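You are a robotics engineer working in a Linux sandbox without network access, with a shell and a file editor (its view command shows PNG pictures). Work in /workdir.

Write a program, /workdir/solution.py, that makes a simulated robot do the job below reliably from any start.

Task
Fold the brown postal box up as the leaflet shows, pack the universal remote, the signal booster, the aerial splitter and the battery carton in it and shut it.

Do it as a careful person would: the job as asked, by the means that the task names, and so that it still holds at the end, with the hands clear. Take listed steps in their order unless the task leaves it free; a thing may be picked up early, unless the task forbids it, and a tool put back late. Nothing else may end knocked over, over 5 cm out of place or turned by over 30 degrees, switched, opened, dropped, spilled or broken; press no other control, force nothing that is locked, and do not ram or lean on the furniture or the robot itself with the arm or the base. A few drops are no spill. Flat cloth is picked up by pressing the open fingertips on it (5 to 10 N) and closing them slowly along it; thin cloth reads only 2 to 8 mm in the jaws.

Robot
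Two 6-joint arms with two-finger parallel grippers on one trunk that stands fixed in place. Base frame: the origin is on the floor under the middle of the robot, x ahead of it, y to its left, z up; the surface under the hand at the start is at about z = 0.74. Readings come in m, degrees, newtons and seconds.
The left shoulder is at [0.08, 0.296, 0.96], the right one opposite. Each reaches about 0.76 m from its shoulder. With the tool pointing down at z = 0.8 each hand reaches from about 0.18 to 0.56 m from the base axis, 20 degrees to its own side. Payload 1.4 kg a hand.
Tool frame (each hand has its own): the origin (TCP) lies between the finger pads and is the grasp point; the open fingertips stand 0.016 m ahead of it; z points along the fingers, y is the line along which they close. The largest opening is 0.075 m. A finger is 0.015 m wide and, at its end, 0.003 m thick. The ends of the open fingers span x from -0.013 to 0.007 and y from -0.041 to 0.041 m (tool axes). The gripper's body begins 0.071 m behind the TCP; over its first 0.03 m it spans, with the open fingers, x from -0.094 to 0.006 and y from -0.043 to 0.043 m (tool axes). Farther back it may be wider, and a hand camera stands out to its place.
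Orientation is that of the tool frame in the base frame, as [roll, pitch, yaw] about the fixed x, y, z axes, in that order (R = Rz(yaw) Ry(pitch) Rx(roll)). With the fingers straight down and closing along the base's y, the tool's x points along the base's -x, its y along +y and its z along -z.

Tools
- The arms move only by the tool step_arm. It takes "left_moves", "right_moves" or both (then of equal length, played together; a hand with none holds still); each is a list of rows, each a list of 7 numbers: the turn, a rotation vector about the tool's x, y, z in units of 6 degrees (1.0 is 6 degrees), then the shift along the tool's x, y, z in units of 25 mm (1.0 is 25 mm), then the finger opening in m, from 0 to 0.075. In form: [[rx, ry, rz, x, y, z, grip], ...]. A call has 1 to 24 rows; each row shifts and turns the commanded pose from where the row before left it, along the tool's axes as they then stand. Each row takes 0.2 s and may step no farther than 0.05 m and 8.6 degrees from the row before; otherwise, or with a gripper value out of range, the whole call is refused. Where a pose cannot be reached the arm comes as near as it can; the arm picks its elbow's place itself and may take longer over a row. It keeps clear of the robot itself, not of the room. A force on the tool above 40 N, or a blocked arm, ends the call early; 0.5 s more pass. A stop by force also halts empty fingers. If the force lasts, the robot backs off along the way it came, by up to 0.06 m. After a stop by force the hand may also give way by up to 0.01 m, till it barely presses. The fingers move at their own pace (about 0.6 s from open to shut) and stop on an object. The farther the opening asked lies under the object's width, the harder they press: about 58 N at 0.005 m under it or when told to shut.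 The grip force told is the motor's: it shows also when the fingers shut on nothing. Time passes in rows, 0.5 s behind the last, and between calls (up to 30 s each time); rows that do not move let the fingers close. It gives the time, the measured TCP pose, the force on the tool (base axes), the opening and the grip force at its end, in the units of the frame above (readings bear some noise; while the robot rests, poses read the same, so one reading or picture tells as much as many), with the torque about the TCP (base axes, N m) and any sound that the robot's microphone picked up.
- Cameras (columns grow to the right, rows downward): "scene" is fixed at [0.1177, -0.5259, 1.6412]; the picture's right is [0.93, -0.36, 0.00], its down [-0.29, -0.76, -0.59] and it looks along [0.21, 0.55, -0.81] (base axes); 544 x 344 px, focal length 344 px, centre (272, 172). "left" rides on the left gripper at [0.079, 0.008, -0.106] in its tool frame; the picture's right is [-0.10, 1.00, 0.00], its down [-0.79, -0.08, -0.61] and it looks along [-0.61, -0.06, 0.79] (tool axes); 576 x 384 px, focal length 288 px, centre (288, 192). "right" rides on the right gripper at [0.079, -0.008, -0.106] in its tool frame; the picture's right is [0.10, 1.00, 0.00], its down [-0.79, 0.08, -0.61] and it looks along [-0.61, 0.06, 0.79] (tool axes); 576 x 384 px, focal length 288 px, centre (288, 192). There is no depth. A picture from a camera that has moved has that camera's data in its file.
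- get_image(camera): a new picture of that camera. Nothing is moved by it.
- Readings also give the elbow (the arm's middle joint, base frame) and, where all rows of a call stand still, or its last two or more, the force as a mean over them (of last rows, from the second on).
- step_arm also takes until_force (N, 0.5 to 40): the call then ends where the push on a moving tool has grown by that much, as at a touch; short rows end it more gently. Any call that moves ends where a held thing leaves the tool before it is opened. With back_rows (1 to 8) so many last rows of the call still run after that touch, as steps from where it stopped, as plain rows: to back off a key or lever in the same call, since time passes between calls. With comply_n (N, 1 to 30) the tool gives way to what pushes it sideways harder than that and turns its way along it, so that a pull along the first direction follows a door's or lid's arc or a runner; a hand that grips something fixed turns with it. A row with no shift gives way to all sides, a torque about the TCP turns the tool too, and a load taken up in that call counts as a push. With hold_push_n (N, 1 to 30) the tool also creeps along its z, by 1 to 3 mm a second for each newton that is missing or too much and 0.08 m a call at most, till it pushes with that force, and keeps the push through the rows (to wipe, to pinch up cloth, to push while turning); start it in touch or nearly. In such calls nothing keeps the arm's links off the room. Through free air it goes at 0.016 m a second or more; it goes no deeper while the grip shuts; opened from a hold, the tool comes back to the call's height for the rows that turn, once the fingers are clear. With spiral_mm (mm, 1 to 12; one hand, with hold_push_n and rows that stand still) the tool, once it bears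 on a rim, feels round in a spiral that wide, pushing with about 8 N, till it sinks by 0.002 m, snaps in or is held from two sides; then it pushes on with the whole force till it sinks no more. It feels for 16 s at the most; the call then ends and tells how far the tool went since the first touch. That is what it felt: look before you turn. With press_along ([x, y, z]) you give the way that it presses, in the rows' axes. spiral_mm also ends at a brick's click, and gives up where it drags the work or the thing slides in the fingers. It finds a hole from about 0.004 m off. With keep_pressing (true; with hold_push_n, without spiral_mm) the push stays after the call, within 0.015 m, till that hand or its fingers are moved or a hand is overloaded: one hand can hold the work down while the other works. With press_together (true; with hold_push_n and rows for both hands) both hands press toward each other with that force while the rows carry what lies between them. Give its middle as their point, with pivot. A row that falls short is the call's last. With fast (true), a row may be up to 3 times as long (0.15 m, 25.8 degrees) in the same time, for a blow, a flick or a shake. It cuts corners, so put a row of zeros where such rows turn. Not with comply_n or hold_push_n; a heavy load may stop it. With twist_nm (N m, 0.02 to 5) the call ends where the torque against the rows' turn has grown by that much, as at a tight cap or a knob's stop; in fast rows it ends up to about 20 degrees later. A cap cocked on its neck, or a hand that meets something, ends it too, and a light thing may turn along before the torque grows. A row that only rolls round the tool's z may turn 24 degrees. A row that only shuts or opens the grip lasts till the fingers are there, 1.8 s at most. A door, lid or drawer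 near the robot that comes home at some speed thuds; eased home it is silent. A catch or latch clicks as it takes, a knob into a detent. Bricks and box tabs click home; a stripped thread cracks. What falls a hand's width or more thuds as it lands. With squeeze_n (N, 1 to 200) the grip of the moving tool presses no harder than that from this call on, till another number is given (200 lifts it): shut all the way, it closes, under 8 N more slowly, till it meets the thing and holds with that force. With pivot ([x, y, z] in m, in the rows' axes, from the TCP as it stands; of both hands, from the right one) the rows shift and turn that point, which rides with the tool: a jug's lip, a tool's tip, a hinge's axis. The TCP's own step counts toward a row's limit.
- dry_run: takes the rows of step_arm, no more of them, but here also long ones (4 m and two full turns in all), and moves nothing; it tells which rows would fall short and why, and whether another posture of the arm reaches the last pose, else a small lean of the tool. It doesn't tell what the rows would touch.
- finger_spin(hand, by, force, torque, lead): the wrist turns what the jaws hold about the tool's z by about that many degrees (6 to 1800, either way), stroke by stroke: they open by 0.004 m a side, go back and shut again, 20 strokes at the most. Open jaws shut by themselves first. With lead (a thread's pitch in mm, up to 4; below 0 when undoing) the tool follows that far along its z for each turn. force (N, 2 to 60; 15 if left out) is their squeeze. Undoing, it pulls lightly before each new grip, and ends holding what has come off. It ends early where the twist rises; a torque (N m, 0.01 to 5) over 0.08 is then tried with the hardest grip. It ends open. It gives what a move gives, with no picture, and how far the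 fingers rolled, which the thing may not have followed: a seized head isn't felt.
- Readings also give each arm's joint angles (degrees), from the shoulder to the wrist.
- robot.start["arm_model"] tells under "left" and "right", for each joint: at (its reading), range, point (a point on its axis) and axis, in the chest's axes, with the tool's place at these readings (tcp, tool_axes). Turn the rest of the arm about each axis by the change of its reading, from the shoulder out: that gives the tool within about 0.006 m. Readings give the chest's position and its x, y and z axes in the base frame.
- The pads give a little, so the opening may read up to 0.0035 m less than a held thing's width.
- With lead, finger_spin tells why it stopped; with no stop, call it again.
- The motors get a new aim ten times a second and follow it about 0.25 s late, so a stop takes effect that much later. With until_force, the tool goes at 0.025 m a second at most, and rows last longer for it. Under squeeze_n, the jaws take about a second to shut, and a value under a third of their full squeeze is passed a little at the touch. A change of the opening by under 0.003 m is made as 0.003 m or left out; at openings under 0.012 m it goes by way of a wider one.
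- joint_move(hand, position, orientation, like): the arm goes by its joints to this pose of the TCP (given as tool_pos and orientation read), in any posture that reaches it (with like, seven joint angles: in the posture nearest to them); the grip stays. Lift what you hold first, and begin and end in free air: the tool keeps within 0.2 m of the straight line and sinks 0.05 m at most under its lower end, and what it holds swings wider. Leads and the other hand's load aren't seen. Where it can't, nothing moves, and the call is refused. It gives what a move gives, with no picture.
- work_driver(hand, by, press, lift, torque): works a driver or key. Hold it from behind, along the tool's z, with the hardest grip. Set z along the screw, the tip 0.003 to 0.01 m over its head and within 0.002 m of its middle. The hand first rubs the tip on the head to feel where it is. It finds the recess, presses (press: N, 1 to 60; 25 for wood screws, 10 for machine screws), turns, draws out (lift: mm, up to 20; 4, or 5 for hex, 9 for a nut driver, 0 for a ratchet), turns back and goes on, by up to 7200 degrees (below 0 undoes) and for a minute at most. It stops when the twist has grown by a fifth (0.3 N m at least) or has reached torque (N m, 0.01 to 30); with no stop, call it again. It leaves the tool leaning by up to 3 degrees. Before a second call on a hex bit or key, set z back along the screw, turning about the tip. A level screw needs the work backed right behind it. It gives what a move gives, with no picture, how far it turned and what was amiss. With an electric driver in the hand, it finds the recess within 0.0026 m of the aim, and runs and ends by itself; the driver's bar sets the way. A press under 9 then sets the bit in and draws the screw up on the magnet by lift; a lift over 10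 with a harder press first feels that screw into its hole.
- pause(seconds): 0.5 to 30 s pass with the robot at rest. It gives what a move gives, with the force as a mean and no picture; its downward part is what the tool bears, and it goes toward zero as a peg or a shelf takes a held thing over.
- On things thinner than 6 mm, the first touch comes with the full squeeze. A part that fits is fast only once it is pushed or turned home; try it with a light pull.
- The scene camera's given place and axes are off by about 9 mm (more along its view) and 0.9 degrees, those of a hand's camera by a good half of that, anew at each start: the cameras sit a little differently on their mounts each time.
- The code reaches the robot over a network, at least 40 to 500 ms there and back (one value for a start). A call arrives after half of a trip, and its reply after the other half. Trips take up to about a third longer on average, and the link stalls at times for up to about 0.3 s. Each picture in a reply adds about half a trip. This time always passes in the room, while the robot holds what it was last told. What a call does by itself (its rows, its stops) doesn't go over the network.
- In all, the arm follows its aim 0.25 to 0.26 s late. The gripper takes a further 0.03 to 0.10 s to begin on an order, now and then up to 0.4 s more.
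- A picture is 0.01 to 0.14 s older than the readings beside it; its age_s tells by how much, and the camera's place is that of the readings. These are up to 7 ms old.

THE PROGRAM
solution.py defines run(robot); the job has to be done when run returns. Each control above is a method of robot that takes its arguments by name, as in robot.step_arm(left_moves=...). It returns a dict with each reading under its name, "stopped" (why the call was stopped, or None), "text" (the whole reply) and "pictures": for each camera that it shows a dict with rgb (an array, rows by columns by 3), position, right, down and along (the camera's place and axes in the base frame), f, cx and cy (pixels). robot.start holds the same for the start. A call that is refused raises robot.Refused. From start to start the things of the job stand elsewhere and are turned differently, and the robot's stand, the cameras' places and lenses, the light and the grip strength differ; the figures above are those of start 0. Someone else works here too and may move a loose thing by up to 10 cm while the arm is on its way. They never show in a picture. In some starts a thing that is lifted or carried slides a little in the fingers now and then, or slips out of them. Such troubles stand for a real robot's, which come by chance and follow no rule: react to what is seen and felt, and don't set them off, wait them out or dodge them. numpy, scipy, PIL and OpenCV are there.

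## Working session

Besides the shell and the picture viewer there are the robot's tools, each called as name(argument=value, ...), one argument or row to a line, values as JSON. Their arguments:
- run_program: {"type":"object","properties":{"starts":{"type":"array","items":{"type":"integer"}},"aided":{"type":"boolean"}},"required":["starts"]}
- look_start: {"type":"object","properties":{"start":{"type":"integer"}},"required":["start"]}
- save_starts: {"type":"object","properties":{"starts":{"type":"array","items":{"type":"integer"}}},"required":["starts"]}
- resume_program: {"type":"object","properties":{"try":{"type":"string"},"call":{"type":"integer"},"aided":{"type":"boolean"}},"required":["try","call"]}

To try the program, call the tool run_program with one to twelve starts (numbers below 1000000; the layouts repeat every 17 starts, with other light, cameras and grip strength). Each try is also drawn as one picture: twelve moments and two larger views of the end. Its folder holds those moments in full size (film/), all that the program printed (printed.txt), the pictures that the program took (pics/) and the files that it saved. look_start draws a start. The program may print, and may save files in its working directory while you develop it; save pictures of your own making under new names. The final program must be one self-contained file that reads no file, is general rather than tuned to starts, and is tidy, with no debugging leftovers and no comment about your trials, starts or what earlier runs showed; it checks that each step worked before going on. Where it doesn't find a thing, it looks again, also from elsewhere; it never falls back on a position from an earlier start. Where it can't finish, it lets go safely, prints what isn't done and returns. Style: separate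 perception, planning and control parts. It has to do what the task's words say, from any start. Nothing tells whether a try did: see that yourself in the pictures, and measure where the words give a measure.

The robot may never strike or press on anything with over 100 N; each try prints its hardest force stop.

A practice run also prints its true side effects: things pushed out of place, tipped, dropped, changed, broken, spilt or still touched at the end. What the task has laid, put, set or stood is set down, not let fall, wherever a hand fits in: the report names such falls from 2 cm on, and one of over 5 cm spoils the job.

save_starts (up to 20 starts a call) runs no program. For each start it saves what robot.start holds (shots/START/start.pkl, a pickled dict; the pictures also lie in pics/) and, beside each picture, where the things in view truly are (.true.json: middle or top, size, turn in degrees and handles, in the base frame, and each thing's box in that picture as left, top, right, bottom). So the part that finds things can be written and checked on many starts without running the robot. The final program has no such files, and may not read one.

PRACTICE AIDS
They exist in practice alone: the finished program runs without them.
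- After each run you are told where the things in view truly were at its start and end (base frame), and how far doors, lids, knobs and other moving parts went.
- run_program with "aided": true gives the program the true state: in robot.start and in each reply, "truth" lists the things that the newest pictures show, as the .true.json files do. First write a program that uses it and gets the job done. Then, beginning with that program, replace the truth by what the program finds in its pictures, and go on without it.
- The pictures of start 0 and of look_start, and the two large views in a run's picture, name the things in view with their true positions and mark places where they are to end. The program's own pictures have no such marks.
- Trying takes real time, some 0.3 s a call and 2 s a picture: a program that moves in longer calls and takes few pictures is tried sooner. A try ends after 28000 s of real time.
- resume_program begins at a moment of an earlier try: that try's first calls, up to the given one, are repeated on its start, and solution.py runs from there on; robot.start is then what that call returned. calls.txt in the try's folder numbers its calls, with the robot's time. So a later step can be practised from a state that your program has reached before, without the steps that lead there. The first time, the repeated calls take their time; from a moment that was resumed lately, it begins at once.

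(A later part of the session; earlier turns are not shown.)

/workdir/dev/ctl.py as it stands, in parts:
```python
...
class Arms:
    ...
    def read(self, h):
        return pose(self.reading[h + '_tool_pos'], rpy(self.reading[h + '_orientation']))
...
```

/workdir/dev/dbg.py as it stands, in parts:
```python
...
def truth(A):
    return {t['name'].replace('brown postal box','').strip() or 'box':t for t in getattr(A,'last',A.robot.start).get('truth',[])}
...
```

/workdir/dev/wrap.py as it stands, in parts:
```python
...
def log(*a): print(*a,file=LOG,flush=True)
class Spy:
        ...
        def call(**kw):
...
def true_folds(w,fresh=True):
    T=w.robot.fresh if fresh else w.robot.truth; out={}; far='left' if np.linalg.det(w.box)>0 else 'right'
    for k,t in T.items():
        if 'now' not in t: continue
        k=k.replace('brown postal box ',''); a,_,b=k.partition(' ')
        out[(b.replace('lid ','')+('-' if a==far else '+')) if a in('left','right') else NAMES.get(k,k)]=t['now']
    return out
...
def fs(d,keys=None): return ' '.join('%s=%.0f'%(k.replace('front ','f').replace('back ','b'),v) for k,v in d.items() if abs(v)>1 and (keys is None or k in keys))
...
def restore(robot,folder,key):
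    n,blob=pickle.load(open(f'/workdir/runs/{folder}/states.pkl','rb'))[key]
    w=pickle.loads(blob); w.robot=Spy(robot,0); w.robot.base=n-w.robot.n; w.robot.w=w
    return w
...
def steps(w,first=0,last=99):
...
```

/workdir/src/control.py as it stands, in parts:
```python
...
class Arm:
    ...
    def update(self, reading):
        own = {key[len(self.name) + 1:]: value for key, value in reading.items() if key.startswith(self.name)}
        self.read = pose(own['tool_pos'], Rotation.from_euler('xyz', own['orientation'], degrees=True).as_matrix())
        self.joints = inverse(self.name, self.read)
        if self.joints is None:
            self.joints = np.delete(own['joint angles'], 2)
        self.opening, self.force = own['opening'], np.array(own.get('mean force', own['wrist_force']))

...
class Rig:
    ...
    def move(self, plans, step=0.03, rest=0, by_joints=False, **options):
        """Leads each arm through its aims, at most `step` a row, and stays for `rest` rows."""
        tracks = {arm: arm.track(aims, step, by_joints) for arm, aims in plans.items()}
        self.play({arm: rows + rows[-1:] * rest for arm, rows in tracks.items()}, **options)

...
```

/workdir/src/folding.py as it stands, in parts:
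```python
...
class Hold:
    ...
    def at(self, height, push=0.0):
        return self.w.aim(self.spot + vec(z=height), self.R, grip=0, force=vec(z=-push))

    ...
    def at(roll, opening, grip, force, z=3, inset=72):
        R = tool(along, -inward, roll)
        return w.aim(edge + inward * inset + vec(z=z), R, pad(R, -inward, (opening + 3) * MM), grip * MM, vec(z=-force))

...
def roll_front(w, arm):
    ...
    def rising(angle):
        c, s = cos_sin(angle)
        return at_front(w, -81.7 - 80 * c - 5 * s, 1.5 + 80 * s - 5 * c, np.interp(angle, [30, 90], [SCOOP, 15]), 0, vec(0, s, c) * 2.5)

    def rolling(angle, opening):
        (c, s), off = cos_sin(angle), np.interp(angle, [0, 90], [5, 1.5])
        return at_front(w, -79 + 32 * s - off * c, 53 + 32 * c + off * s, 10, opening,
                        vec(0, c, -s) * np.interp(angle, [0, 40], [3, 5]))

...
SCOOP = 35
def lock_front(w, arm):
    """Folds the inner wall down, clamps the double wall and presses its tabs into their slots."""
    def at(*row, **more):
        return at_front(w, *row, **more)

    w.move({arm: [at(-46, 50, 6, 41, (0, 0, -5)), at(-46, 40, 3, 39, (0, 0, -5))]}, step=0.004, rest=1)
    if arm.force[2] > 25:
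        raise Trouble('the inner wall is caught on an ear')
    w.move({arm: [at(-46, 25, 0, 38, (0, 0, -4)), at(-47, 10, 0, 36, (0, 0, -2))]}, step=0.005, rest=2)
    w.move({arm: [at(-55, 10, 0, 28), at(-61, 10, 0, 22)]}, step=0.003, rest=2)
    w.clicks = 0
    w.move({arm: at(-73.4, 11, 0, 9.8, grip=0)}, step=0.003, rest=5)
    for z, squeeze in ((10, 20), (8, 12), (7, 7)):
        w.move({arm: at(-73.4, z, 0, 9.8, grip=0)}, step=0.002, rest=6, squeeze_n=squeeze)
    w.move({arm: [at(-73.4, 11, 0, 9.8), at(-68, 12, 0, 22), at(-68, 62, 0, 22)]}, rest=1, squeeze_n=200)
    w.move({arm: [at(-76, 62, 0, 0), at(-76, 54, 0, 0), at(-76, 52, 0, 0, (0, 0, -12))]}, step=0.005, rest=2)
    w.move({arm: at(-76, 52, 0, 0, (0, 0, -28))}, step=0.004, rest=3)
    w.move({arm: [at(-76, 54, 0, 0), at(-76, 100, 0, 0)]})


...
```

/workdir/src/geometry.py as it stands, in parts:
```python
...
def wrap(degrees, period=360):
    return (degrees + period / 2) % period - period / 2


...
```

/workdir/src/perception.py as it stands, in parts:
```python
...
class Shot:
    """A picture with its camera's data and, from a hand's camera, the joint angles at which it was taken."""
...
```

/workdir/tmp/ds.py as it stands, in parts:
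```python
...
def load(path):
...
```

```bash
cd /workdir && cat dev/wrap.py tmp/lg tmp/sv.py; cat tmp/lay.py; ls runs | tail -12; ls tmp
```

```text
"""Development wrapper: logs truth against what the program measures, saves states for resuming."""
import sys; sys.path.insert(0,'/workdir/src')
import pickle, traceback, time
from job import *
import control, job
np.set_printoptions(precision=1,suppress=True,linewidth=200)
NAMES={'inner wall':'inner','wall top':'rim','lid flap':'flap','front wall':'front','lid':'lid','back wall':'back'}
LOG=open('log.txt','w'); SHOTS=[]; STATES={}
def log(*a): print(*a,file=LOG,flush=True)
class Spy:
    def __init__(s,robot,base): s.r=robot; s.base=base; s.start=robot.start; s.Refused=robot.Refused; s.truth={}; s.w=None; s.t=0; s.fresh={}; s.fmax=0
    @property
    def n(s): return s.r._n-1+s.base
    def __getattr__(s,k):
        f=getattr(s.r,k)
        def call(**kw):
            w=s.w
            if w is not None and s.t:
                pass
            r=f(**kw); s.t=r.get('time',s.t)
            if r.get('truth'): s.fresh={t['name']:t for t in r['truth']}; s.truth.update(s.fresh)
            if k=='step_arm':
                who=[x.name for x in traceback.extract_stack()[:-1] if 'src/' in x.filename and x.name not in('play','move','travel','<lambda>','run_there')][-2:]
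                txt=''
                for h in SIDE:
                    if h+'_moves' in kw: txt+=' %s p%s F%s o%.1f'%(h[0],(np.array(r[h+'_tool_pos'])-[0,0,.74])*1000,np.array(r[h+'_wrist_force']).round(),r[h+'_opening']*1000)
                log(f'  [{s.n}] t{s.t:.0f}','/'.join(who),len(kw.get('left_moves') or kw['right_moves']),txt,r['stopped'] or '',r.get('sound') or '', re.search(r'.*out of reach.*',r['text']).group(0)[:300] if 'out of reach' in r['text'] else '')
            return r
        return call
def true_folds(w,fresh=True):
    T=w.robot.fresh if fresh else w.robot.truth; out={}; far='left' if np.linalg.det(w.box)>0 else 'right'
    for k,t in T.items():
        if 'now' not in t: continue
        k=k.replace('brown postal box ',''); a,_,b=k.partition(' ')
        out[(b.replace('lid ','')+('-' if a==far else '+')) if a in('left','right') else NAMES.get(k,k)]=t['now']
    return out
def true_box(w):
    t=w.robot.truth.get('brown postal box')
    return t and box_frame(*t['centre'][:2],t['yaw']+90)
def fs(d,keys=None): return ' '.join('%s=%.0f'%(k.replace('front ','f').replace('back ','b'),v) for k,v in d.items() if abs(v)>1 and (keys is None or k in keys))
_look=Workplace.look
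def look(w,arm,*a,**k):
    before=(w.box,dict(w.folds),dict(w.doubts))
    try: return _look(w,arm,*a,**k)
    finally:
        f=w.fit; tb=true_box(w); txt=''
        if tb is not None and hasattr(w,'gauge'):
            e=inv(w.gauge@tb)@w.box; txt='boxerr %s %.1f'%(e[:2,3]/MM,heading(e[:,0]))
        tf=true_folds(w); bad={k:w.folds[k] for k in tf if abs(tf[k]-w.folds[k])>5}
        log(f'  [{w.robot.n}] LOOK {arm.name[0]} sup {f.support} ag {f.against} shift',arm.shift/MM,'dbox',(inv(before[0])@w.box)[:2,3]/MM,txt,'| true',fs(tf),'| off',{k:round(v) for k,v in bad.items()})
        SHOTS[-1].ctx=before; SHOTS[-1].args=(a,k); SHOTS[-1].tf=tf
Workplace.look=look
_shoot=Rig.shoot
def shoot(w,arm):
    s=_shoot(w,arm); s.n=w.robot.n; s.truth=w.robot.fresh; SHOTS.append(s); return s
Rig.shoot=shoot
import handling
_sight=handling.sight
def sight(w,arm,name,*a):
    s=_sight(w,arm,name,*a); t=w.robot.truth.get(name)
    txt='none' if s is None else 'q%.1f ov%.2f sh%.2f moved %s'%(s.quality,s.overlap,s.share,(s.place[:2,3]-w.places[name][:2,3])/MM)
    if s is not None and t: txt+=' err %s'%((s.place[:3,3]-apply(w.gauge,t['centre']))[:2]/MM)
    log(f'  [{w.robot.n}] SIGHT {arm.name[0]} {name}',txt); return s
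handling.sight=sight
def save(w,key):
    r=w.robot; w.robot=None; f=getattr(w,'fit',None); w.fit=None
    STATES[key]=(r.n,pickle.dumps(w)); w.robot=r; w.fit=f
    pickle.dump(STATES,open('states.pkl','wb'))
def restore(robot,folder,key):
    n,blob=pickle.load(open(f'/workdir/runs/{folder}/states.pkl','rb'))[key]
    w=pickle.loads(blob); w.robot=Spy(robot,0); w.robot.base=n-w.robot.n; w.robot.w=w
    return w
def fresh(robot):
    w=Workplace(Spy(robot,0)); w.robot.w=w; return w
def report(w,tag):
    tb=true_box(w); txt=''
    if tb is not None and w.box is not None:
        if not hasattr(w,'gauge'): w.gauge=w.box@inv(tb)
        txt='box(%.0f,%.0f,%.0f) '%(*w.box[:2,3]/MM,heading(w.box[:,1]))+fs(true_folds(w,False))
        for n in w.packed:
            t=w.robot.truth[n]; txt+=' %s%s/%.0f'%(n[-4:],apply(inv(tb),t['centre'])/MM,wrap(t['yaw']-heading(tb[:,0]),90))
    log(f'== [{w.robot.n}] t{w.robot.t:.0f} {tag}:',txt)
    return txt
def dump():
    pickle.dump(SHOTS,open('shots.pkl','wb'))
def steps(w,first=0,last=99):
    k=first
    try:
        for k,(text,step) in list(enumerate(STEPS))[first:last+1]:
            save(w,k); step(w); txt=report(w,f'{k} {text}')
        save(w,k+1); print('OK',k,txt)
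    except Exception as e:
        print('FAILED',k,STEPS[k][0],repr(e),[(x.name,x.lineno) for x in traceback.extract_tb(e.__traceback__)[1:]]); log('FAILED',repr(e))
        if not isinstance(e,Trouble): traceback.print_exc(file=LOG)
    finally: dump()
#!/bin/bash
# lg run from to [pattern]
awk -v a=$2 -v b=$3 '{if(match($0,/\[[0-9]+\]/)){n=substr($0,RSTART+1,RLENGTH-2)+0}; if(n>=a&&n<=b)print}' /workdir/runs/$1/log.txt | grep -E "${4:-.}" | sed -E 's/\. / /g; s/\.\]/]/g; s/ +/ /g; s/\[ /[/g; s/ \]/]/g; s/boxerr/be/; s/back ear/bear/g; s/front ear/fear/g' | cut -c1-${W:-150}
import sys; sys.path.insert(0,'/workdir/src')
from job import *
import pickle
np.set_printoptions(precision=1,suppress=True,linewidth=200)
def shots(run): return {s.n:s for s in pickle.load(open(f'/workdir/runs/{run}/shots.pkl','rb'))}
def state(run,k):
    return pickle.loads(pickle.load(open(f'/workdir/runs/{run}/states.pkl','rb'))[k][1])
def tile(ims,cols,out,scale=1):
    ims=[cv2.resize(i,None,fx=scale,fy=scale,interpolation=cv2.INTER_AREA) for i in ims]
    while len(ims)%cols: ims.append(ims[0]*0)
    cv2.imwrite(out,np.vstack([np.hstack(ims[i:i+cols]) for i in range(0,len(ims),cols)])[...,::-1])
if __name__=='__main__':
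    ims=[]
    for a in sys.argv[3:]:
        run,ns=a.split(':'); S=shots(run)
        for n in ns.split(','):
            im=S[int(n)].rgb.copy(); cv2.putText(im,f'{run[4:]} {n}',(5,18),0,.6,(255,255,0),2); ims.append(im)
    tile(ims,int(sys.argv[1]),'/workdir/tmp/v.png',float(sys.argv[2]))
from ds import *
import json,glob
def layout(s):
    T={}
    for f in glob.glob(f'/workdir/shots/{s}/pics/*.true.json'):
        for t in json.load(open(f))['things']: T[t['name']]=t
    if s<9:
        L=pickle.load(open(f'/workdir/runs/041_start{s}/log.pkl','rb'))
        for e in L:
            for t in e['truth'] or []:
                if 'centre' in t and t['name'] in T and np.linalg.norm(np.array(t['centre'])-T[t['name']]['centre'])>0.003: print('moved',s,t['name'])
                T[t['name']]=t
    return T
if __name__=='__main__':
  for s in range(17):
    T=layout(s)
    print(s,*['%s (%.3f,%.3f,%4.0f)'%(n.split()[-1][:4],*T[n]['centre'][:2],T[n]['yaw']) if n in T else n.split()[-1][:4]+' ?' for n in ['brown postal box']+list(THINGS)])
041_start8
042_start0
042_start1
043_start1
044_start0
044_start1
045_start1
045_start10
045_start2
045_start3
045_start4
045_start5
M0.pkl
a.png
b.png
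cal.pkl
crop.py
ds.py
fing.py
fing2.py
fit0.pkl
fit0.py
fit1.pkl
fit1.py
fit2.py
flex.py
gr.py
l10.png
l12.png
l14.png
l18.png
l20.png
l23.png
l25.png
l31.png
l34.png
l36.png
l43.png
l45.png
l48.png
l50.png
l56.png
l59.png
l6.png
l61.png
l68.png
l70.png
l73.png
l75.png
l8.png
l81.png
l84.png
l86.png
lay.py
leaf1.png
leaf15.png
leaf16.png
leaf3.png
lg
m.png
mont.py
obs.pkl
ortho.py
ortho2.py
plan.png
rec.pkl
rehearse.py
shut_ok.py
state_a.pkl
state_b.pkl
state_c.pkl
state_d.pkl
state_e.pkl
state_f.pkl
state_g.pkl
state_h.pkl
state_i.pkl
state_j.pkl
state_k.pkl
stiff.py
sv.py
t.py
t1.py
t10.py
t11.py
t12.py
t2.py
t3.py
t4.py
t5.py
t6.py
t7.py
t8.py
t9.py
tips.py
v.png
zone.py
```

```bash
cd /workdir && tmp/lg 045_start1 160 230; echo ------; tmp/lg 045_start5 215 245
```

```text
 [160] LOOK r sup 79 ag 3 shift [-0.5 0.4 2] dbox [-2 0.5] be [-0.7 -0.2] 1.1 | true fear+=89 bear-=-36 side+=80 fear-=88 side-=82 | off {'bear-': -28
 [161] t256 fold_ears/fold_ear 24 r p[481.5 6.3 43.9] F[-3 -2 2] o14.3 
 [162] t256 fold_ears/fold_ear 2 r p[482.1 6.3 44] F[-2 -2 2] o14.3 
 [163] t259 fold_ears/fold_ear 10 r p[455.6 -42.2 108.5] F[0 1 -3] o14.3 
 [164] LOOK r sup 131 ag 0 shift [0.2 0.4 1.8] dbox [0.9 1.8] be [0.2 1.7] 0.2 | true fear+=89 bear-=92 side+=80 fear-=88 side-=78 | off {'bear-': 85}
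 [165] t261 fold_ears/fold_ear 7 r p[276.9 -47.5 88.2] F[2 2 -0] o65.4 
 [166] LOOK r sup 91 ag 5 shift [0.1 -0.5 0.6] dbox [-0.8 -2] be [-0.7 -0.3] 0.4 | true bear+=-28 fear+=89 side+=80 fear-=88 side-=78 | off {}
 [167] t267 fold_ears/fold_ear 24 r p[312.2 -2.9 35.3] F[2 0 -0] o13.6 
 [168] t268 fold_ears/fold_ear 2 r p[312.3 -2.8 35.3] F[2 1 -1] o13.6 
 [169] t270 fold_ears/fold_ear 10 r p[344.8 -42.4 112.4] F[1 1 -2] o13.6 
 [170] LOOK r sup 103 ag 0 shift [-0.3 0.3 0.8] dbox [-0.8 1.4] be [-1.5 1] 0.4 | true fear+=89 bear+=40 side+=83 fear-=88 side-=78 bear-=92 | off {'b
 [171] t272 fold_ears/rise 1 r p[344.2 -41 115.5] F[2 0 -2] o13.6 
 [172] t273 fold_ears/__exit__ 5 l p[378.9 86.4 22.2] F[1 0 -4] o0.0 
 [173] t274 fold_ears/__exit__ 3 l p[381.5 85.2 99.9] F[1 0 -2] o0.0 
== [173] t274 3 folding the ears in: box(400,29,-90) fear+=89 side+=83 bear-=92 bear+=40 side-=78 fear-=88
 [174] t276 square_sides 5 r p[403.7 -30 185.8] F[-4 -3 -1] o74.7 
 [175] t277 square_sides/__enter__ 1 l p[376.9 84.4 90.7] F[1 0 1] o0.0 
 [176] t278 square_sides/__enter__ 3 l p[375.1 84.6 27.4] F[-0 0 2] o0.0 
 [177] t280 square_sides/__enter__ 8 l p[374.9 88.4 12.1] F[0 0 20] o0.0 
 [178] t282 square_sides/square_side 7 r p[293.6 10.5 52.6] F[-0 0 2] o40.3 
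 [179] t284 square_sides/square_side 8 r p[317.3 16.5 55.3] F[-6 -2 2] o40.6 
 [180] t286 square_sides/square_side 4 r p[300.4 19.1 105.6] F[1 0 -2] o40.3 
 [181] t288 square_sides/square_side 9 r p[503.7 17.6 59.3] F[-2 -1 1] o40.3 
 [182] t290 square_sides/square_side 8 r p[480.2 16.5 51.9] F[5 -1 -2] o40.6 
 [183] t292 square_sides/square_side 4 r p[503.1 21.2 105] F[1 0 -1] o40.3 
 [184] t294 square_sides 6 r p[400.2 -40 184.4] F[4 4 1] o75.0 
 [185] LOOK r sup 117 ag 9 shift [-0.1 -0.1 1.1] dbox [-0.1 0.9] be [0.3 0.8] -0.1 | true fear+=89 side+=87 fear-=88 side-=89 bear+=40 bear-=92 | off 
 [186] t295 square_sides/__exit__ 5 l p[379.5 82.2 24.1] F[2 -0 -2] o0.0 
 [187] t296 square_sides/__exit__ 3 l p[383.6 81.6 101.5] F[1 0 -2] o0.0 
== [187] t296 4 squaring the sides: box(400,28,-90) fear+=89 side+=87 bear-=92 bear+=40 side-=89 fear-=88
 [188] t300 fold_front 13 r p[381 -117.4 127.5] F[5 1 -1] o0.0 
 [189] t301 fold_front/lift_edge 4 l p[380.6 188.7 90.8] F[4 -2 -1] o75.0 
 [190] t302 fold_front/lift_edge 4 l p[379.1 193.2 33.3] F[-1 -0 2] o75.0 
 [191] LOOK l sup 80 ag 13 shift [0.1 -0.7 1.4] dbox [-1 -0.7] be [-0.7 0.1] -0.0 | true fear+=89 fear-=88 bear+=40 bear-=92 | off {'bear+': 85, 'bear
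 [192] t304 fold_front/lift_edge 3 l p[379 195 25.7] F[-2 1 1] o75.0 
 [193] LOOK l sup 80 ag 14 shift [0.4 -0.2 1.4] dbox [-0.1 0.1] be [-0.8 0.1] -0.1 | true fear+=89 fear-=88 bear+=40 bear-=92 | off {'bear+': 85, 'bea
 [194] t306 fold_front/lift_edge 9 l p[375.5 201 14.1] F[4 -8 28] o74.1 
 [195] t311 fold_front/lift_edge 14 l p[379.6 182.6 34] F[-1 3 23] o54.2 
 [196] t313 fold_front/lift_edge 9 l p[377 205.2 45.9] F[4 -1 -1] o75.0 
 [197] LOOK l sup 94 ag 2 shift [0.3 0.8 0.5] dbox [0.3 2.7] be [-0.5 0.9] -0.4 | true inner=8 rim=5 fear+=89 fear-=84 bear+=40 bear-=92 | off {'bear+
 [198] t314 fold_front/__enter__ 4 r p[373.7 18 98.5] F[-4 -2 1] o0.0 
 [199] t316 fold_front/__enter__ 3 r p[374.9 19.3 35.4] F[-0 -0 2] o0.0 
 [200] t318 fold_front/__enter__ 9 r p[376.1 17.2 21.2] F[-0 0 20] o0.0 
 [201] t320 fold_front/roll_front 8 l p[384.3 247.8 24.5] F[-0 -1 2] o0.0 
 [202] LOOK l sup 60 ag 18 shift [0.4 -0.7 2.1] dbox [-0.3 0.2] be [-0.8 1.1] -0.6 | true inner=8 rim=5 side+=87 bear+=40 bear-=92 fear+=89 side-=89 f
 [203] t324 fold_front/roll_front 14 l p[388 129.3 99.8] F[-4 3 1] o0.0 
 [204] t326 fold_front/roll_front 8 l p[389.8 113.4 70.1] F[-3 0 4] o53.0 
 [205] t329 fold_front/lock_front 7 l p[389.8 107 56] F[-4 1 6] o38.7 
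 [206] t331 fold_front/lock_front 8 l p[388.9 106.3 29.7] F[-0 -1 6] o35.7 
 [207] t333 fold_front/lock_front 5 l p[388.8 113.5 29.3] F[4 -2 5] o23.2 
 [208] t335 fold_front/lock_front 8 l p[388.3 119.3 29.7] F[5 -3 5] o8.7 
 [209] t337 fold_front/lock_front 7 l p[388.2 119.3 29.5] F[5 -2 4] o8.7 
 [210] t339 fold_front/lock_front 8 l p[388.2 119.3 29.3] F[4 -2 7] o8.7 
 [211] t341 fold_front/lock_front 7 l p[388 119.4 29.1] F[4 -2 9] o8.7 
 [212] t343 fold_front/lock_front 5 l p[387.6 121.9 77.4] F[4 -1 -2] o21.7 
 [213] t345 fold_front/lock_front 8 l p[388 120.1 68.4] F[3 -2 15] o0.0 
 [214] t347 fold_front/lock_front 7 l p[386.2 121.9 65.3] F[-0 1 28] o0.0 
 [215] t348 fold_front/lock_front 3 l p[391.7 117.6 113.8] F[1 -0 -1] o0.0 
 [216] t350 fold_front/__exit__ 6 r p[378.8 20.9 33.1] F[1 1 -2] o0.0 
 [217] t351 fold_front/__exit__ 3 r p[381.2 21.7 111.4] F[0 -0 -2] o0.0 
FAILED Trouble('the tabs of the front wall have not clicked')
------
 [215] t354 fold_front/lift_edge 3 l p[367.6 191.5 25.2] F[-1 -1 2] o75.0 
 [216] LOOK l sup 82 ag 3 shift [0.1 -0.5 0.8] dbox [-0.1 -0.1] be [-0.8 2.3] -0.0 | true fear+=93 fear-=88 bear+=89 bear-=91 | off {'bear-': 85}
 [217] t356 fold_front/lift_edge 9 l p[364.2 196.6 13.2] F[-0 -8 30] o74.1 
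 [218] t360 fold_front/lift_edge 14 l p[368.5 179.6 34.6] F[1 -1 32] o59.9 
 [219] t363 fold_front/lift_edge 9 l p[367.4 201.9 45.2] F[3 -1 -3] o74.9 
 [220] LOOK l sup 81 ag 0 shift [0 0.3 0.2] dbox [-0 1] be [-0.8 2.3] -0.0 | true inner=11 rim=4 fear+=93 fear-=87 bear+=89 bear-=91 | off {'bear-': 8
 [221] t364 fold_front/__enter__ 4 r p[368 22.8 92.7] F[-4 -2 1] o0.0 
 [222] t366 fold_front/__enter__ 3 r p[368.9 23.7 31.5] F[-1 -0 2] o0.0 
 [223] t368 fold_front/__enter__ 9 r p[368.5 20.8 13.7] F[-1 -0 20] o0.0 
 [224] t370 fold_front/roll_front 8 l p[375.6 245.4 25.6] F[-0 1 2] o0.0 
 [225] LOOK l sup 82 ag 4 shift [0.2 -0.6 1.8] dbox [-0.2 -0.2] be [-1.1 2.1] -0.2 | true inner=11 bear+=89 rim=4 side+=92 bear-=91 fear+=93 side-=90 
 [226] t374 fold_front/roll_front 14 l p[379.3 128.7 99] F[-4 3 1] o0.0 
 [227] t377 fold_front/roll_front 8 l p[380.5 112.9 69.1] F[-2 1 4] o53.4 
 [228] t379 fold_front/lock_front 7 l p[379.8 108.8 53.6] F[-3 2 5] o37.8 
 [229] t381 fold_front/lock_front 8 l p[377.1 109.8 26.8] F[-4 2 4] o35.3 
 [230] t383 fold_front/lock_front 5 l p[377.4 115.5 24.1] F[3 -2 0] o22.0 stopped in row 5 (left hand): the held thing left the tool; the commanded po
 [231] t384 fold_front/lock_front 1 l p[377.9 116.2 24.5] F[0 -1 -4] o22.0 r p[368.2 19.9 14] F[1 -2 22] o0.0 
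 [232] t386 fold_front/lock_front 8 l p[377.4 122.6 24.3] F[-6 1 -2] o8.4 
 [233] t388 fold_front/lock_front 7 l p[377.7 122.5 23.9] F[3 -3 -0] o8.7 
 [234] t390 fold_front/lock_front 8 l p[377.7 122.4 23.1] F[-5 0 1] o8.9 
 [235] t392 fold_front/lock_front 7 l p[377.7 122.5 23] F[-6 0 0] o9.1 
 [236] t394 fold_front/lock_front 5 l p[378.6 125 75.5] F[0 -0 -1] o22.2 
 [237] t396 fold_front/lock_front 8 l p[378.8 124.2 67.8] F[-1 1 11] o0.0 
 [238] t398 fold_front/lock_front 7 l p[376.4 124.5 65.2] F[0 1 28] o0.0 
 [239] t399 fold_front/lock_front 3 l p[380.8 121.3 112.8] F[1 1 -2] o0.0 
 [240] t401 fold_front/__exit__ 5 r p[372.6 22.4 22.1] F[1 -0 -3] o0.0 
 [241] t402 fold_front/__exit__ 3 r p[375.8 26.5 99.6] F[1 -0 -1] o0.0 
FAILED Trouble('the tabs of the front wall have not clicked')
```

```bash
cd /workdir && grep -n "== " runs/044_start0/log.txt | cut -c1-220; grep -E "roll_front|lock_front" runs/044_start0/log.txt | sed -E 's/ +/ /g' | cut -c1-150; ls runs/045_start1 runs/045_start1/film
```

```text
26:== [46] t63 0 looking the table over: box(319,81,-87) 
82:== [101] t157 1 raising the far side: box(325,72,-88) fear-=-37 side-=89 bear-=-37
126:== [144] t225 2 raising the near side: box(386,32,-89) fear+=-30 fear-=-37 side+=87 side-=88 bear+=-30 bear-=-37
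165:== [182] t295 3 folding the ears in: box(390,33,-89) fear+=91 fear-=86 side+=78 side-=83 bear+=90 bear-=91
180:== [196] t318 4 squaring the sides: box(390,32,-89) fear+=91 fear-=86 side+=87 side-=90 bear+=90 bear-=91
212:== [227] t375 5 folding and locking the front wall: box(392,32,-90) inner=90 rim=90 front=89 fear+=90 fear-=90 side+=89 side-=90 bear+=90 bear-=91
236:== [250] t416 6 folding the lid's near wing: box(391,34,-90) inner=90 rim=89 front=89 fear+=90 fear-=90 wing+=93 side+=89 side-=90 bear+=90 bear-=91
269:== [282] t467 7 folding the lid's far wing: box(388,33,-90) inner=90 rim=89 front=89 fear+=90 fear-=90 wing+=93 wing-=98 side+=89 side-=90 bear+=90 bear-=91
292:== [304] t504 8 folding the lid's flap: box(392,31,-90) inner=90 flap=64 rim=89 front=89 fear+=90 fear-=90 wing+=93 wing-=98 side+=89 side-=90 bear+=90 bear-=91
312:== [323] t537 9 packing the universal remote: box(391,30,-90) inner=90 flap=64 rim=89 front=89 fear+=90 fear-=90 wing+=93 wing-=98 side+=89 side-=90 bear+=90 bear-=91 mote[  3. -32.  12.]/0
347:== [357] t587 10 packing the battery carton: box(391,30,-90) inner=90 flap=64 rim=89 front=89 fear+=90 fear-=90 wing+=93 wing-=98 side+=89 side-=90 bear+=90 bear-=91 mote[  3. -32.  12.]/0 rton[17. 27. 11.]/0
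367:== [376] t618 11 packing the signal booster: box(390,30,-90) inner=90 flap=64 rim=89 front=89 fear+=90 fear-=90 wing+=93 wing-=98 side+=89 side-=90 bear+=90 bear-=91 mote[  3. -32.  12.]/0 rton[17. 27. 11.]/0 ster[-4
385:== [393] t645 12 packing the aerial splitter: box(391,30,-90) inner=90 flap=64 rim=89 front=89 fear+=90 fear-=90 wing+=93 wing-=98 side+=89 side-=90 bear+=90 bear-=91 mote[  3. -32.  12.]/0 rton[17. 27. 11.]/0 ster[-
414:== [421] t707 13 shutting the lid: box(386,41,-89) inner=90 flap=88 rim=89 front=89 fear+=90 fear-=90 lid=92 wing+=91 wing-=98 side+=89 back=87 side-=90 bear+=89 bear-=91 mote[  3.5 -31.1  12. ]/0 rton[16.5 26.7 11. 
 [210] t343 fold_front/roll_front 8 l p[377.1 242.7 23.9] F[0. 1. 1.] o0.0 
 [212] t347 fold_front/roll_front 14 l p[379.7 119.1 99.1] F[-4. 3. 1.] o0.0 
 [213] t349 fold_front/roll_front 8 l p[382. 102. 70.2] F[ 0. -0. 5.] o50.4 
 [214] t351 fold_front/lock_front 7 l p[381.3 97.7 55. ] F[-1. 1. 5.] o38.4 
 [215] t353 fold_front/lock_front 8 l p[379.5 97.7 28. ] F[-2. 1. 5.] o35.6 
 [216] t356 fold_front/lock_front 6 l p[378.7 104.9 27. ] F[0. 0. 0.] o20.0 stopped in row 6 (left hand): the held thing left the tool; the commanded 
 [217] t357 fold_front/lock_front 1 l p[378.9 104.7 26.7] F[-3. 3. 0.] o20.8 r p[369.6 8.6 17.2] F[-2. -2. 20.] o0.0 
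 [218] t359 fold_front/lock_front 8 l p[379.2 110.7 27.1] F[ 4. -2. 2.] o8.4 
 [219] t361 fold_front/lock_front 7 l p[379. 110.5 26.9] F[ 4. -2. 1.] o8.8 
 [220] t363 fold_front/lock_front 8 l p[379.2 110.7 26.7] F[ 3. -0. 6.] o8.8 
 [221] t365 fold_front/lock_front 7 l p[379. 110.3 25.9] F[ 3. -2. 6.] o9.2 
 [222] t367 fold_front/lock_front 5 l p[380. 110.7 75.9] F[ 1. 0. -2.] o21.6 
 [223] t369 fold_front/lock_front 8 l p[378.3 109.8 68.1] F[ 4. 0. 16.] o0.0 
 [224] t371 fold_front/lock_front 6 l p[377.7 109.9 65.4] F[-0. 0. 28.] o0.0 
 [225] t372 fold_front/lock_front 3 l p[382.9 106.9 112.2] F[ 1. 0. -0.] o0.0 
runs/045_start1:
calls.txt
film
film.png
log.txt
pics
printed.txt
shots.pkl
solution.py
states.pkl

runs/045_start1/film:
00_0s.png
01_15s.png
02_40s.png
03_60s.png
04_89s.png
05_106s.png
06_136s.png
07_164s.png
08_208s.png
09_245s.png
10_304s.png
11_351s.png
```

```bash
cd /workdir && python - <<'E'
import re
s=open('dev/wrap.py').read()
s=s.replace("""                log(f'  [{s.n}] t{s.t:.0f}','/'.join(who)""","""                if 'click' in r['text']: txt+=' CLICK*%d'%r['text'].count('click')
                if TRACE and any(k_ in '/'.join(who) for k_ in TRACE):
                    cam=TRACE[[k_ for k_ in TRACE if k_ in '/'.join(who)][0]]
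                    q=s.r.get_image(camera=cam); s.fresh={t['name']:t for t in q['truth']}; s.truth.update(s.fresh)
                    txt+=' >> '+fs(true_folds(w),TRACE_KEYS or None)
                    sh=Shot(cam,q['pictures'][cam]); sh.n=s.n; SHOTS.append(sh)
                log(f'  [{s.n}] t{s.t:.0f}','/'.join(who)""")
s=s.replace("STATES={}","STATES={}; TRACE={}; TRACE_KEYS=[]")
open('dev/wrap.py','w').write(s)
E
cat solution.py; cat > solution.py <<'E'
import sys; sys.path.insert(0,'/workdir/dev')
from wrap import *
def run(robot):
    TRACE.update({'lock_front':'right','roll_front':'right'}); TRACE_KEYS.extend(['front','rim','inner','front ear+','front ear-','side+','side-'])
    steps(restore(robot,'045_start1',5),5,5)
E
python -c "
import pickle
for r in ['045_start1','045_start5']: print({k:v[0] for k,v in pickle.load(open(f'/workdir/runs/{r}/states.pkl','rb')).items()})"
```

```text
import sys; sys.path.insert(0,'/workdir/dev')
from wrap import *
def run(robot):
    steps(fresh(robot))
{0: 0, 1: 46, 2: 103, 3: 135, 4: 173, 5: 187}
{0: 0, 1: 44, 2: 119, 3: 158, 4: 196, 5: 210}
```

resume_program(
  try="045_start1",
  call=187,
  aided=true,
)

```text
start 1: the program ran to its end; ended at 331 s after 24 calls; force stops 1, the hardest at 48 N; side effects: wj box is still touched; wj box front is still touched; wj box inner is still touched; picture: runs/046_start1/film.png
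truly, at the start (base frame, m): brown postal box middle [0.376, 0.072, 0.741], turned 159.0 degrees; universal remote middle [0.28, 0.308, 0.749], turned 118.0 degrees; brown postal box inside top [0.375, 0.07, 0.743], turned 159.0 degrees; signal booster middle [0.454, -0.416, 0.751], turned 97.0 degrees; aerial splitter middle [0.278, -0.353, 0.748], turned 133.0 degrees; battery carton middle [0.478, 0.362, 0.748], turned -97.0 degrees; brown postal box lid middle [0.301, -0.121, 0.741], turned to 0.0 degrees (shut 90.0, open 0.0); brown postal box lid flap middle [0.266, -0.211, 0.741], turned to 0.0 degrees (shut 90.0, open 0.0); brown postal box left lid wing middle [0.408, -0.166, 0.741], turned to 0.0 degrees (shut 90.0, open 0.0); brown postal box back wall middle [0.337, -0.027, 0.741], turned to -0.0 degrees (shut 90.0, open 0.0); brown postal box right lid wing middle [0.192, -0.082, 0.741], turned to 0.0 degrees (shut 90.0, open 0.0); brown postal box left back ear middle [0.455, -0.072, 0.741], turned to 0.0 degrees (shut 90.0, open 0.0); brown postal box right back ear middle [0.22, 0.019, 0.741], turned to 0.0 degrees (shut 90.0, open 0.0); brown postal box right side middle [0.258, 0.118, 0.741], turned to 0.0 degrees (shut 90.0, open 0.0); brown postal box right front ear middle [0.297, 0.218, 0.741], turned to -0.0 degrees (shut 90.0, open 0.0); brown postal box left side middle [0.493, 0.026, 0.741], turned to 0.0 degrees (shut 90.0, open 0.0)
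truly, at the end (base frame, m): brown postal box middle [0.4, 0.043, 0.741], turned -179.0 degrees; universal remote middle [0.298, 0.33, 0.749], turned 92.0 degrees; brown postal box inside top [0.4, 0.041, 0.743], turned -179.0 degrees; signal booster middle [0.454, -0.416, 0.751], turned 97.0 degrees; battery carton middle [0.478, 0.362, 0.748], turned -97.0 degrees; brown postal box wall top middle [0.398, 0.13, 0.791], turned to 79.3 degrees (shut 90.0, open 0.0); brown postal box inner wall middle [0.399, 0.103, 0.788], turned to 31.5 degrees (shut 90.0, open 0.0); brown postal box front wall middle [0.398, 0.129, 0.766], turned to 79.1 degrees (shut 90.0, open 0.0); brown postal box right front ear middle [0.326, 0.12, 0.767], turned to 88.7 degrees (shut 90.0, open 0.0); brown postal box back wall middle [0.403, -0.064, 0.742], turned to 0.0 degrees (shut 90.0, open 0.0); brown postal box right side middle [0.298, 0.04, 0.766], turned to 88.6 degrees (shut 90.0, open 0.0); brown postal box left front ear middle [0.471, 0.123, 0.767], turned to 88.8 degrees (shut 90.0, open 0.0); brown postal box right back ear middle [0.318, -0.059, 0.766], turned to 40.0 degrees (shut 90.0, open 0.0); brown postal box left back ear middle [0.477, -0.033, 0.766], turned to 91.7 degrees (shut 90.0, open 0.0); brown postal box left side middle [0.502, 0.045, 0.766], turned to 88.9 degrees (shut 90.0, open 0.0); brown postal box lid middle [0.405, -0.165, 0.742], turned to -0.0 degrees (shut 90.0, open 0.0)
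truly, parts that move: brown postal box lid turns from 90 (shut) to 0 (open) degrees: 0 at the start, 0 to 0 on the way, -0 at the end; brown postal box lid flap turns from 90 (shut) to 0 (open) degrees: 0 at the start, 0 to 0 on the way, 0 at the end; brown postal box left lid wing turns from 90 (shut) to 0 (open) degrees: 0 at the start, 0 to 0.1 on the way, 0.1 at the end; brown postal box back wall turns from 90 (shut) to 0 (open) degrees: -0 at the start, -0 to -0 on the way, 0 at the end; brown postal box right lid wing turns from 90 (shut) to 0 (open) degrees: 0 at the start, 0 to 0.1 on the way, 0.1 at the end; brown postal box left back ear turns from 90 (shut) to 0 (open) degrees: 0 at the start, -72 to 171.8 on the way, 91.7 at the end; brown postal box right back ear turns from 90 (shut) to 0 (open) degrees: 0 at the start, -58.7 to 40.2 on the way, 40 at the end; brown postal box right side turns from 90 (shut) to 0 (open) degrees: 0 at the start, 0 to 154.9 on the way, 88.6 at the end
FAILED 5 folding and locking the front wall Trouble('stopped in row 6 (left hand): the force on the tool passed its limit at 48 N (the readings are from after the stop); the commanded pose is now the measured one') [('run_there', 25), ('fold_front', 293), ('lock_front', 267), ('move', 124), ('play', 115)]
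```

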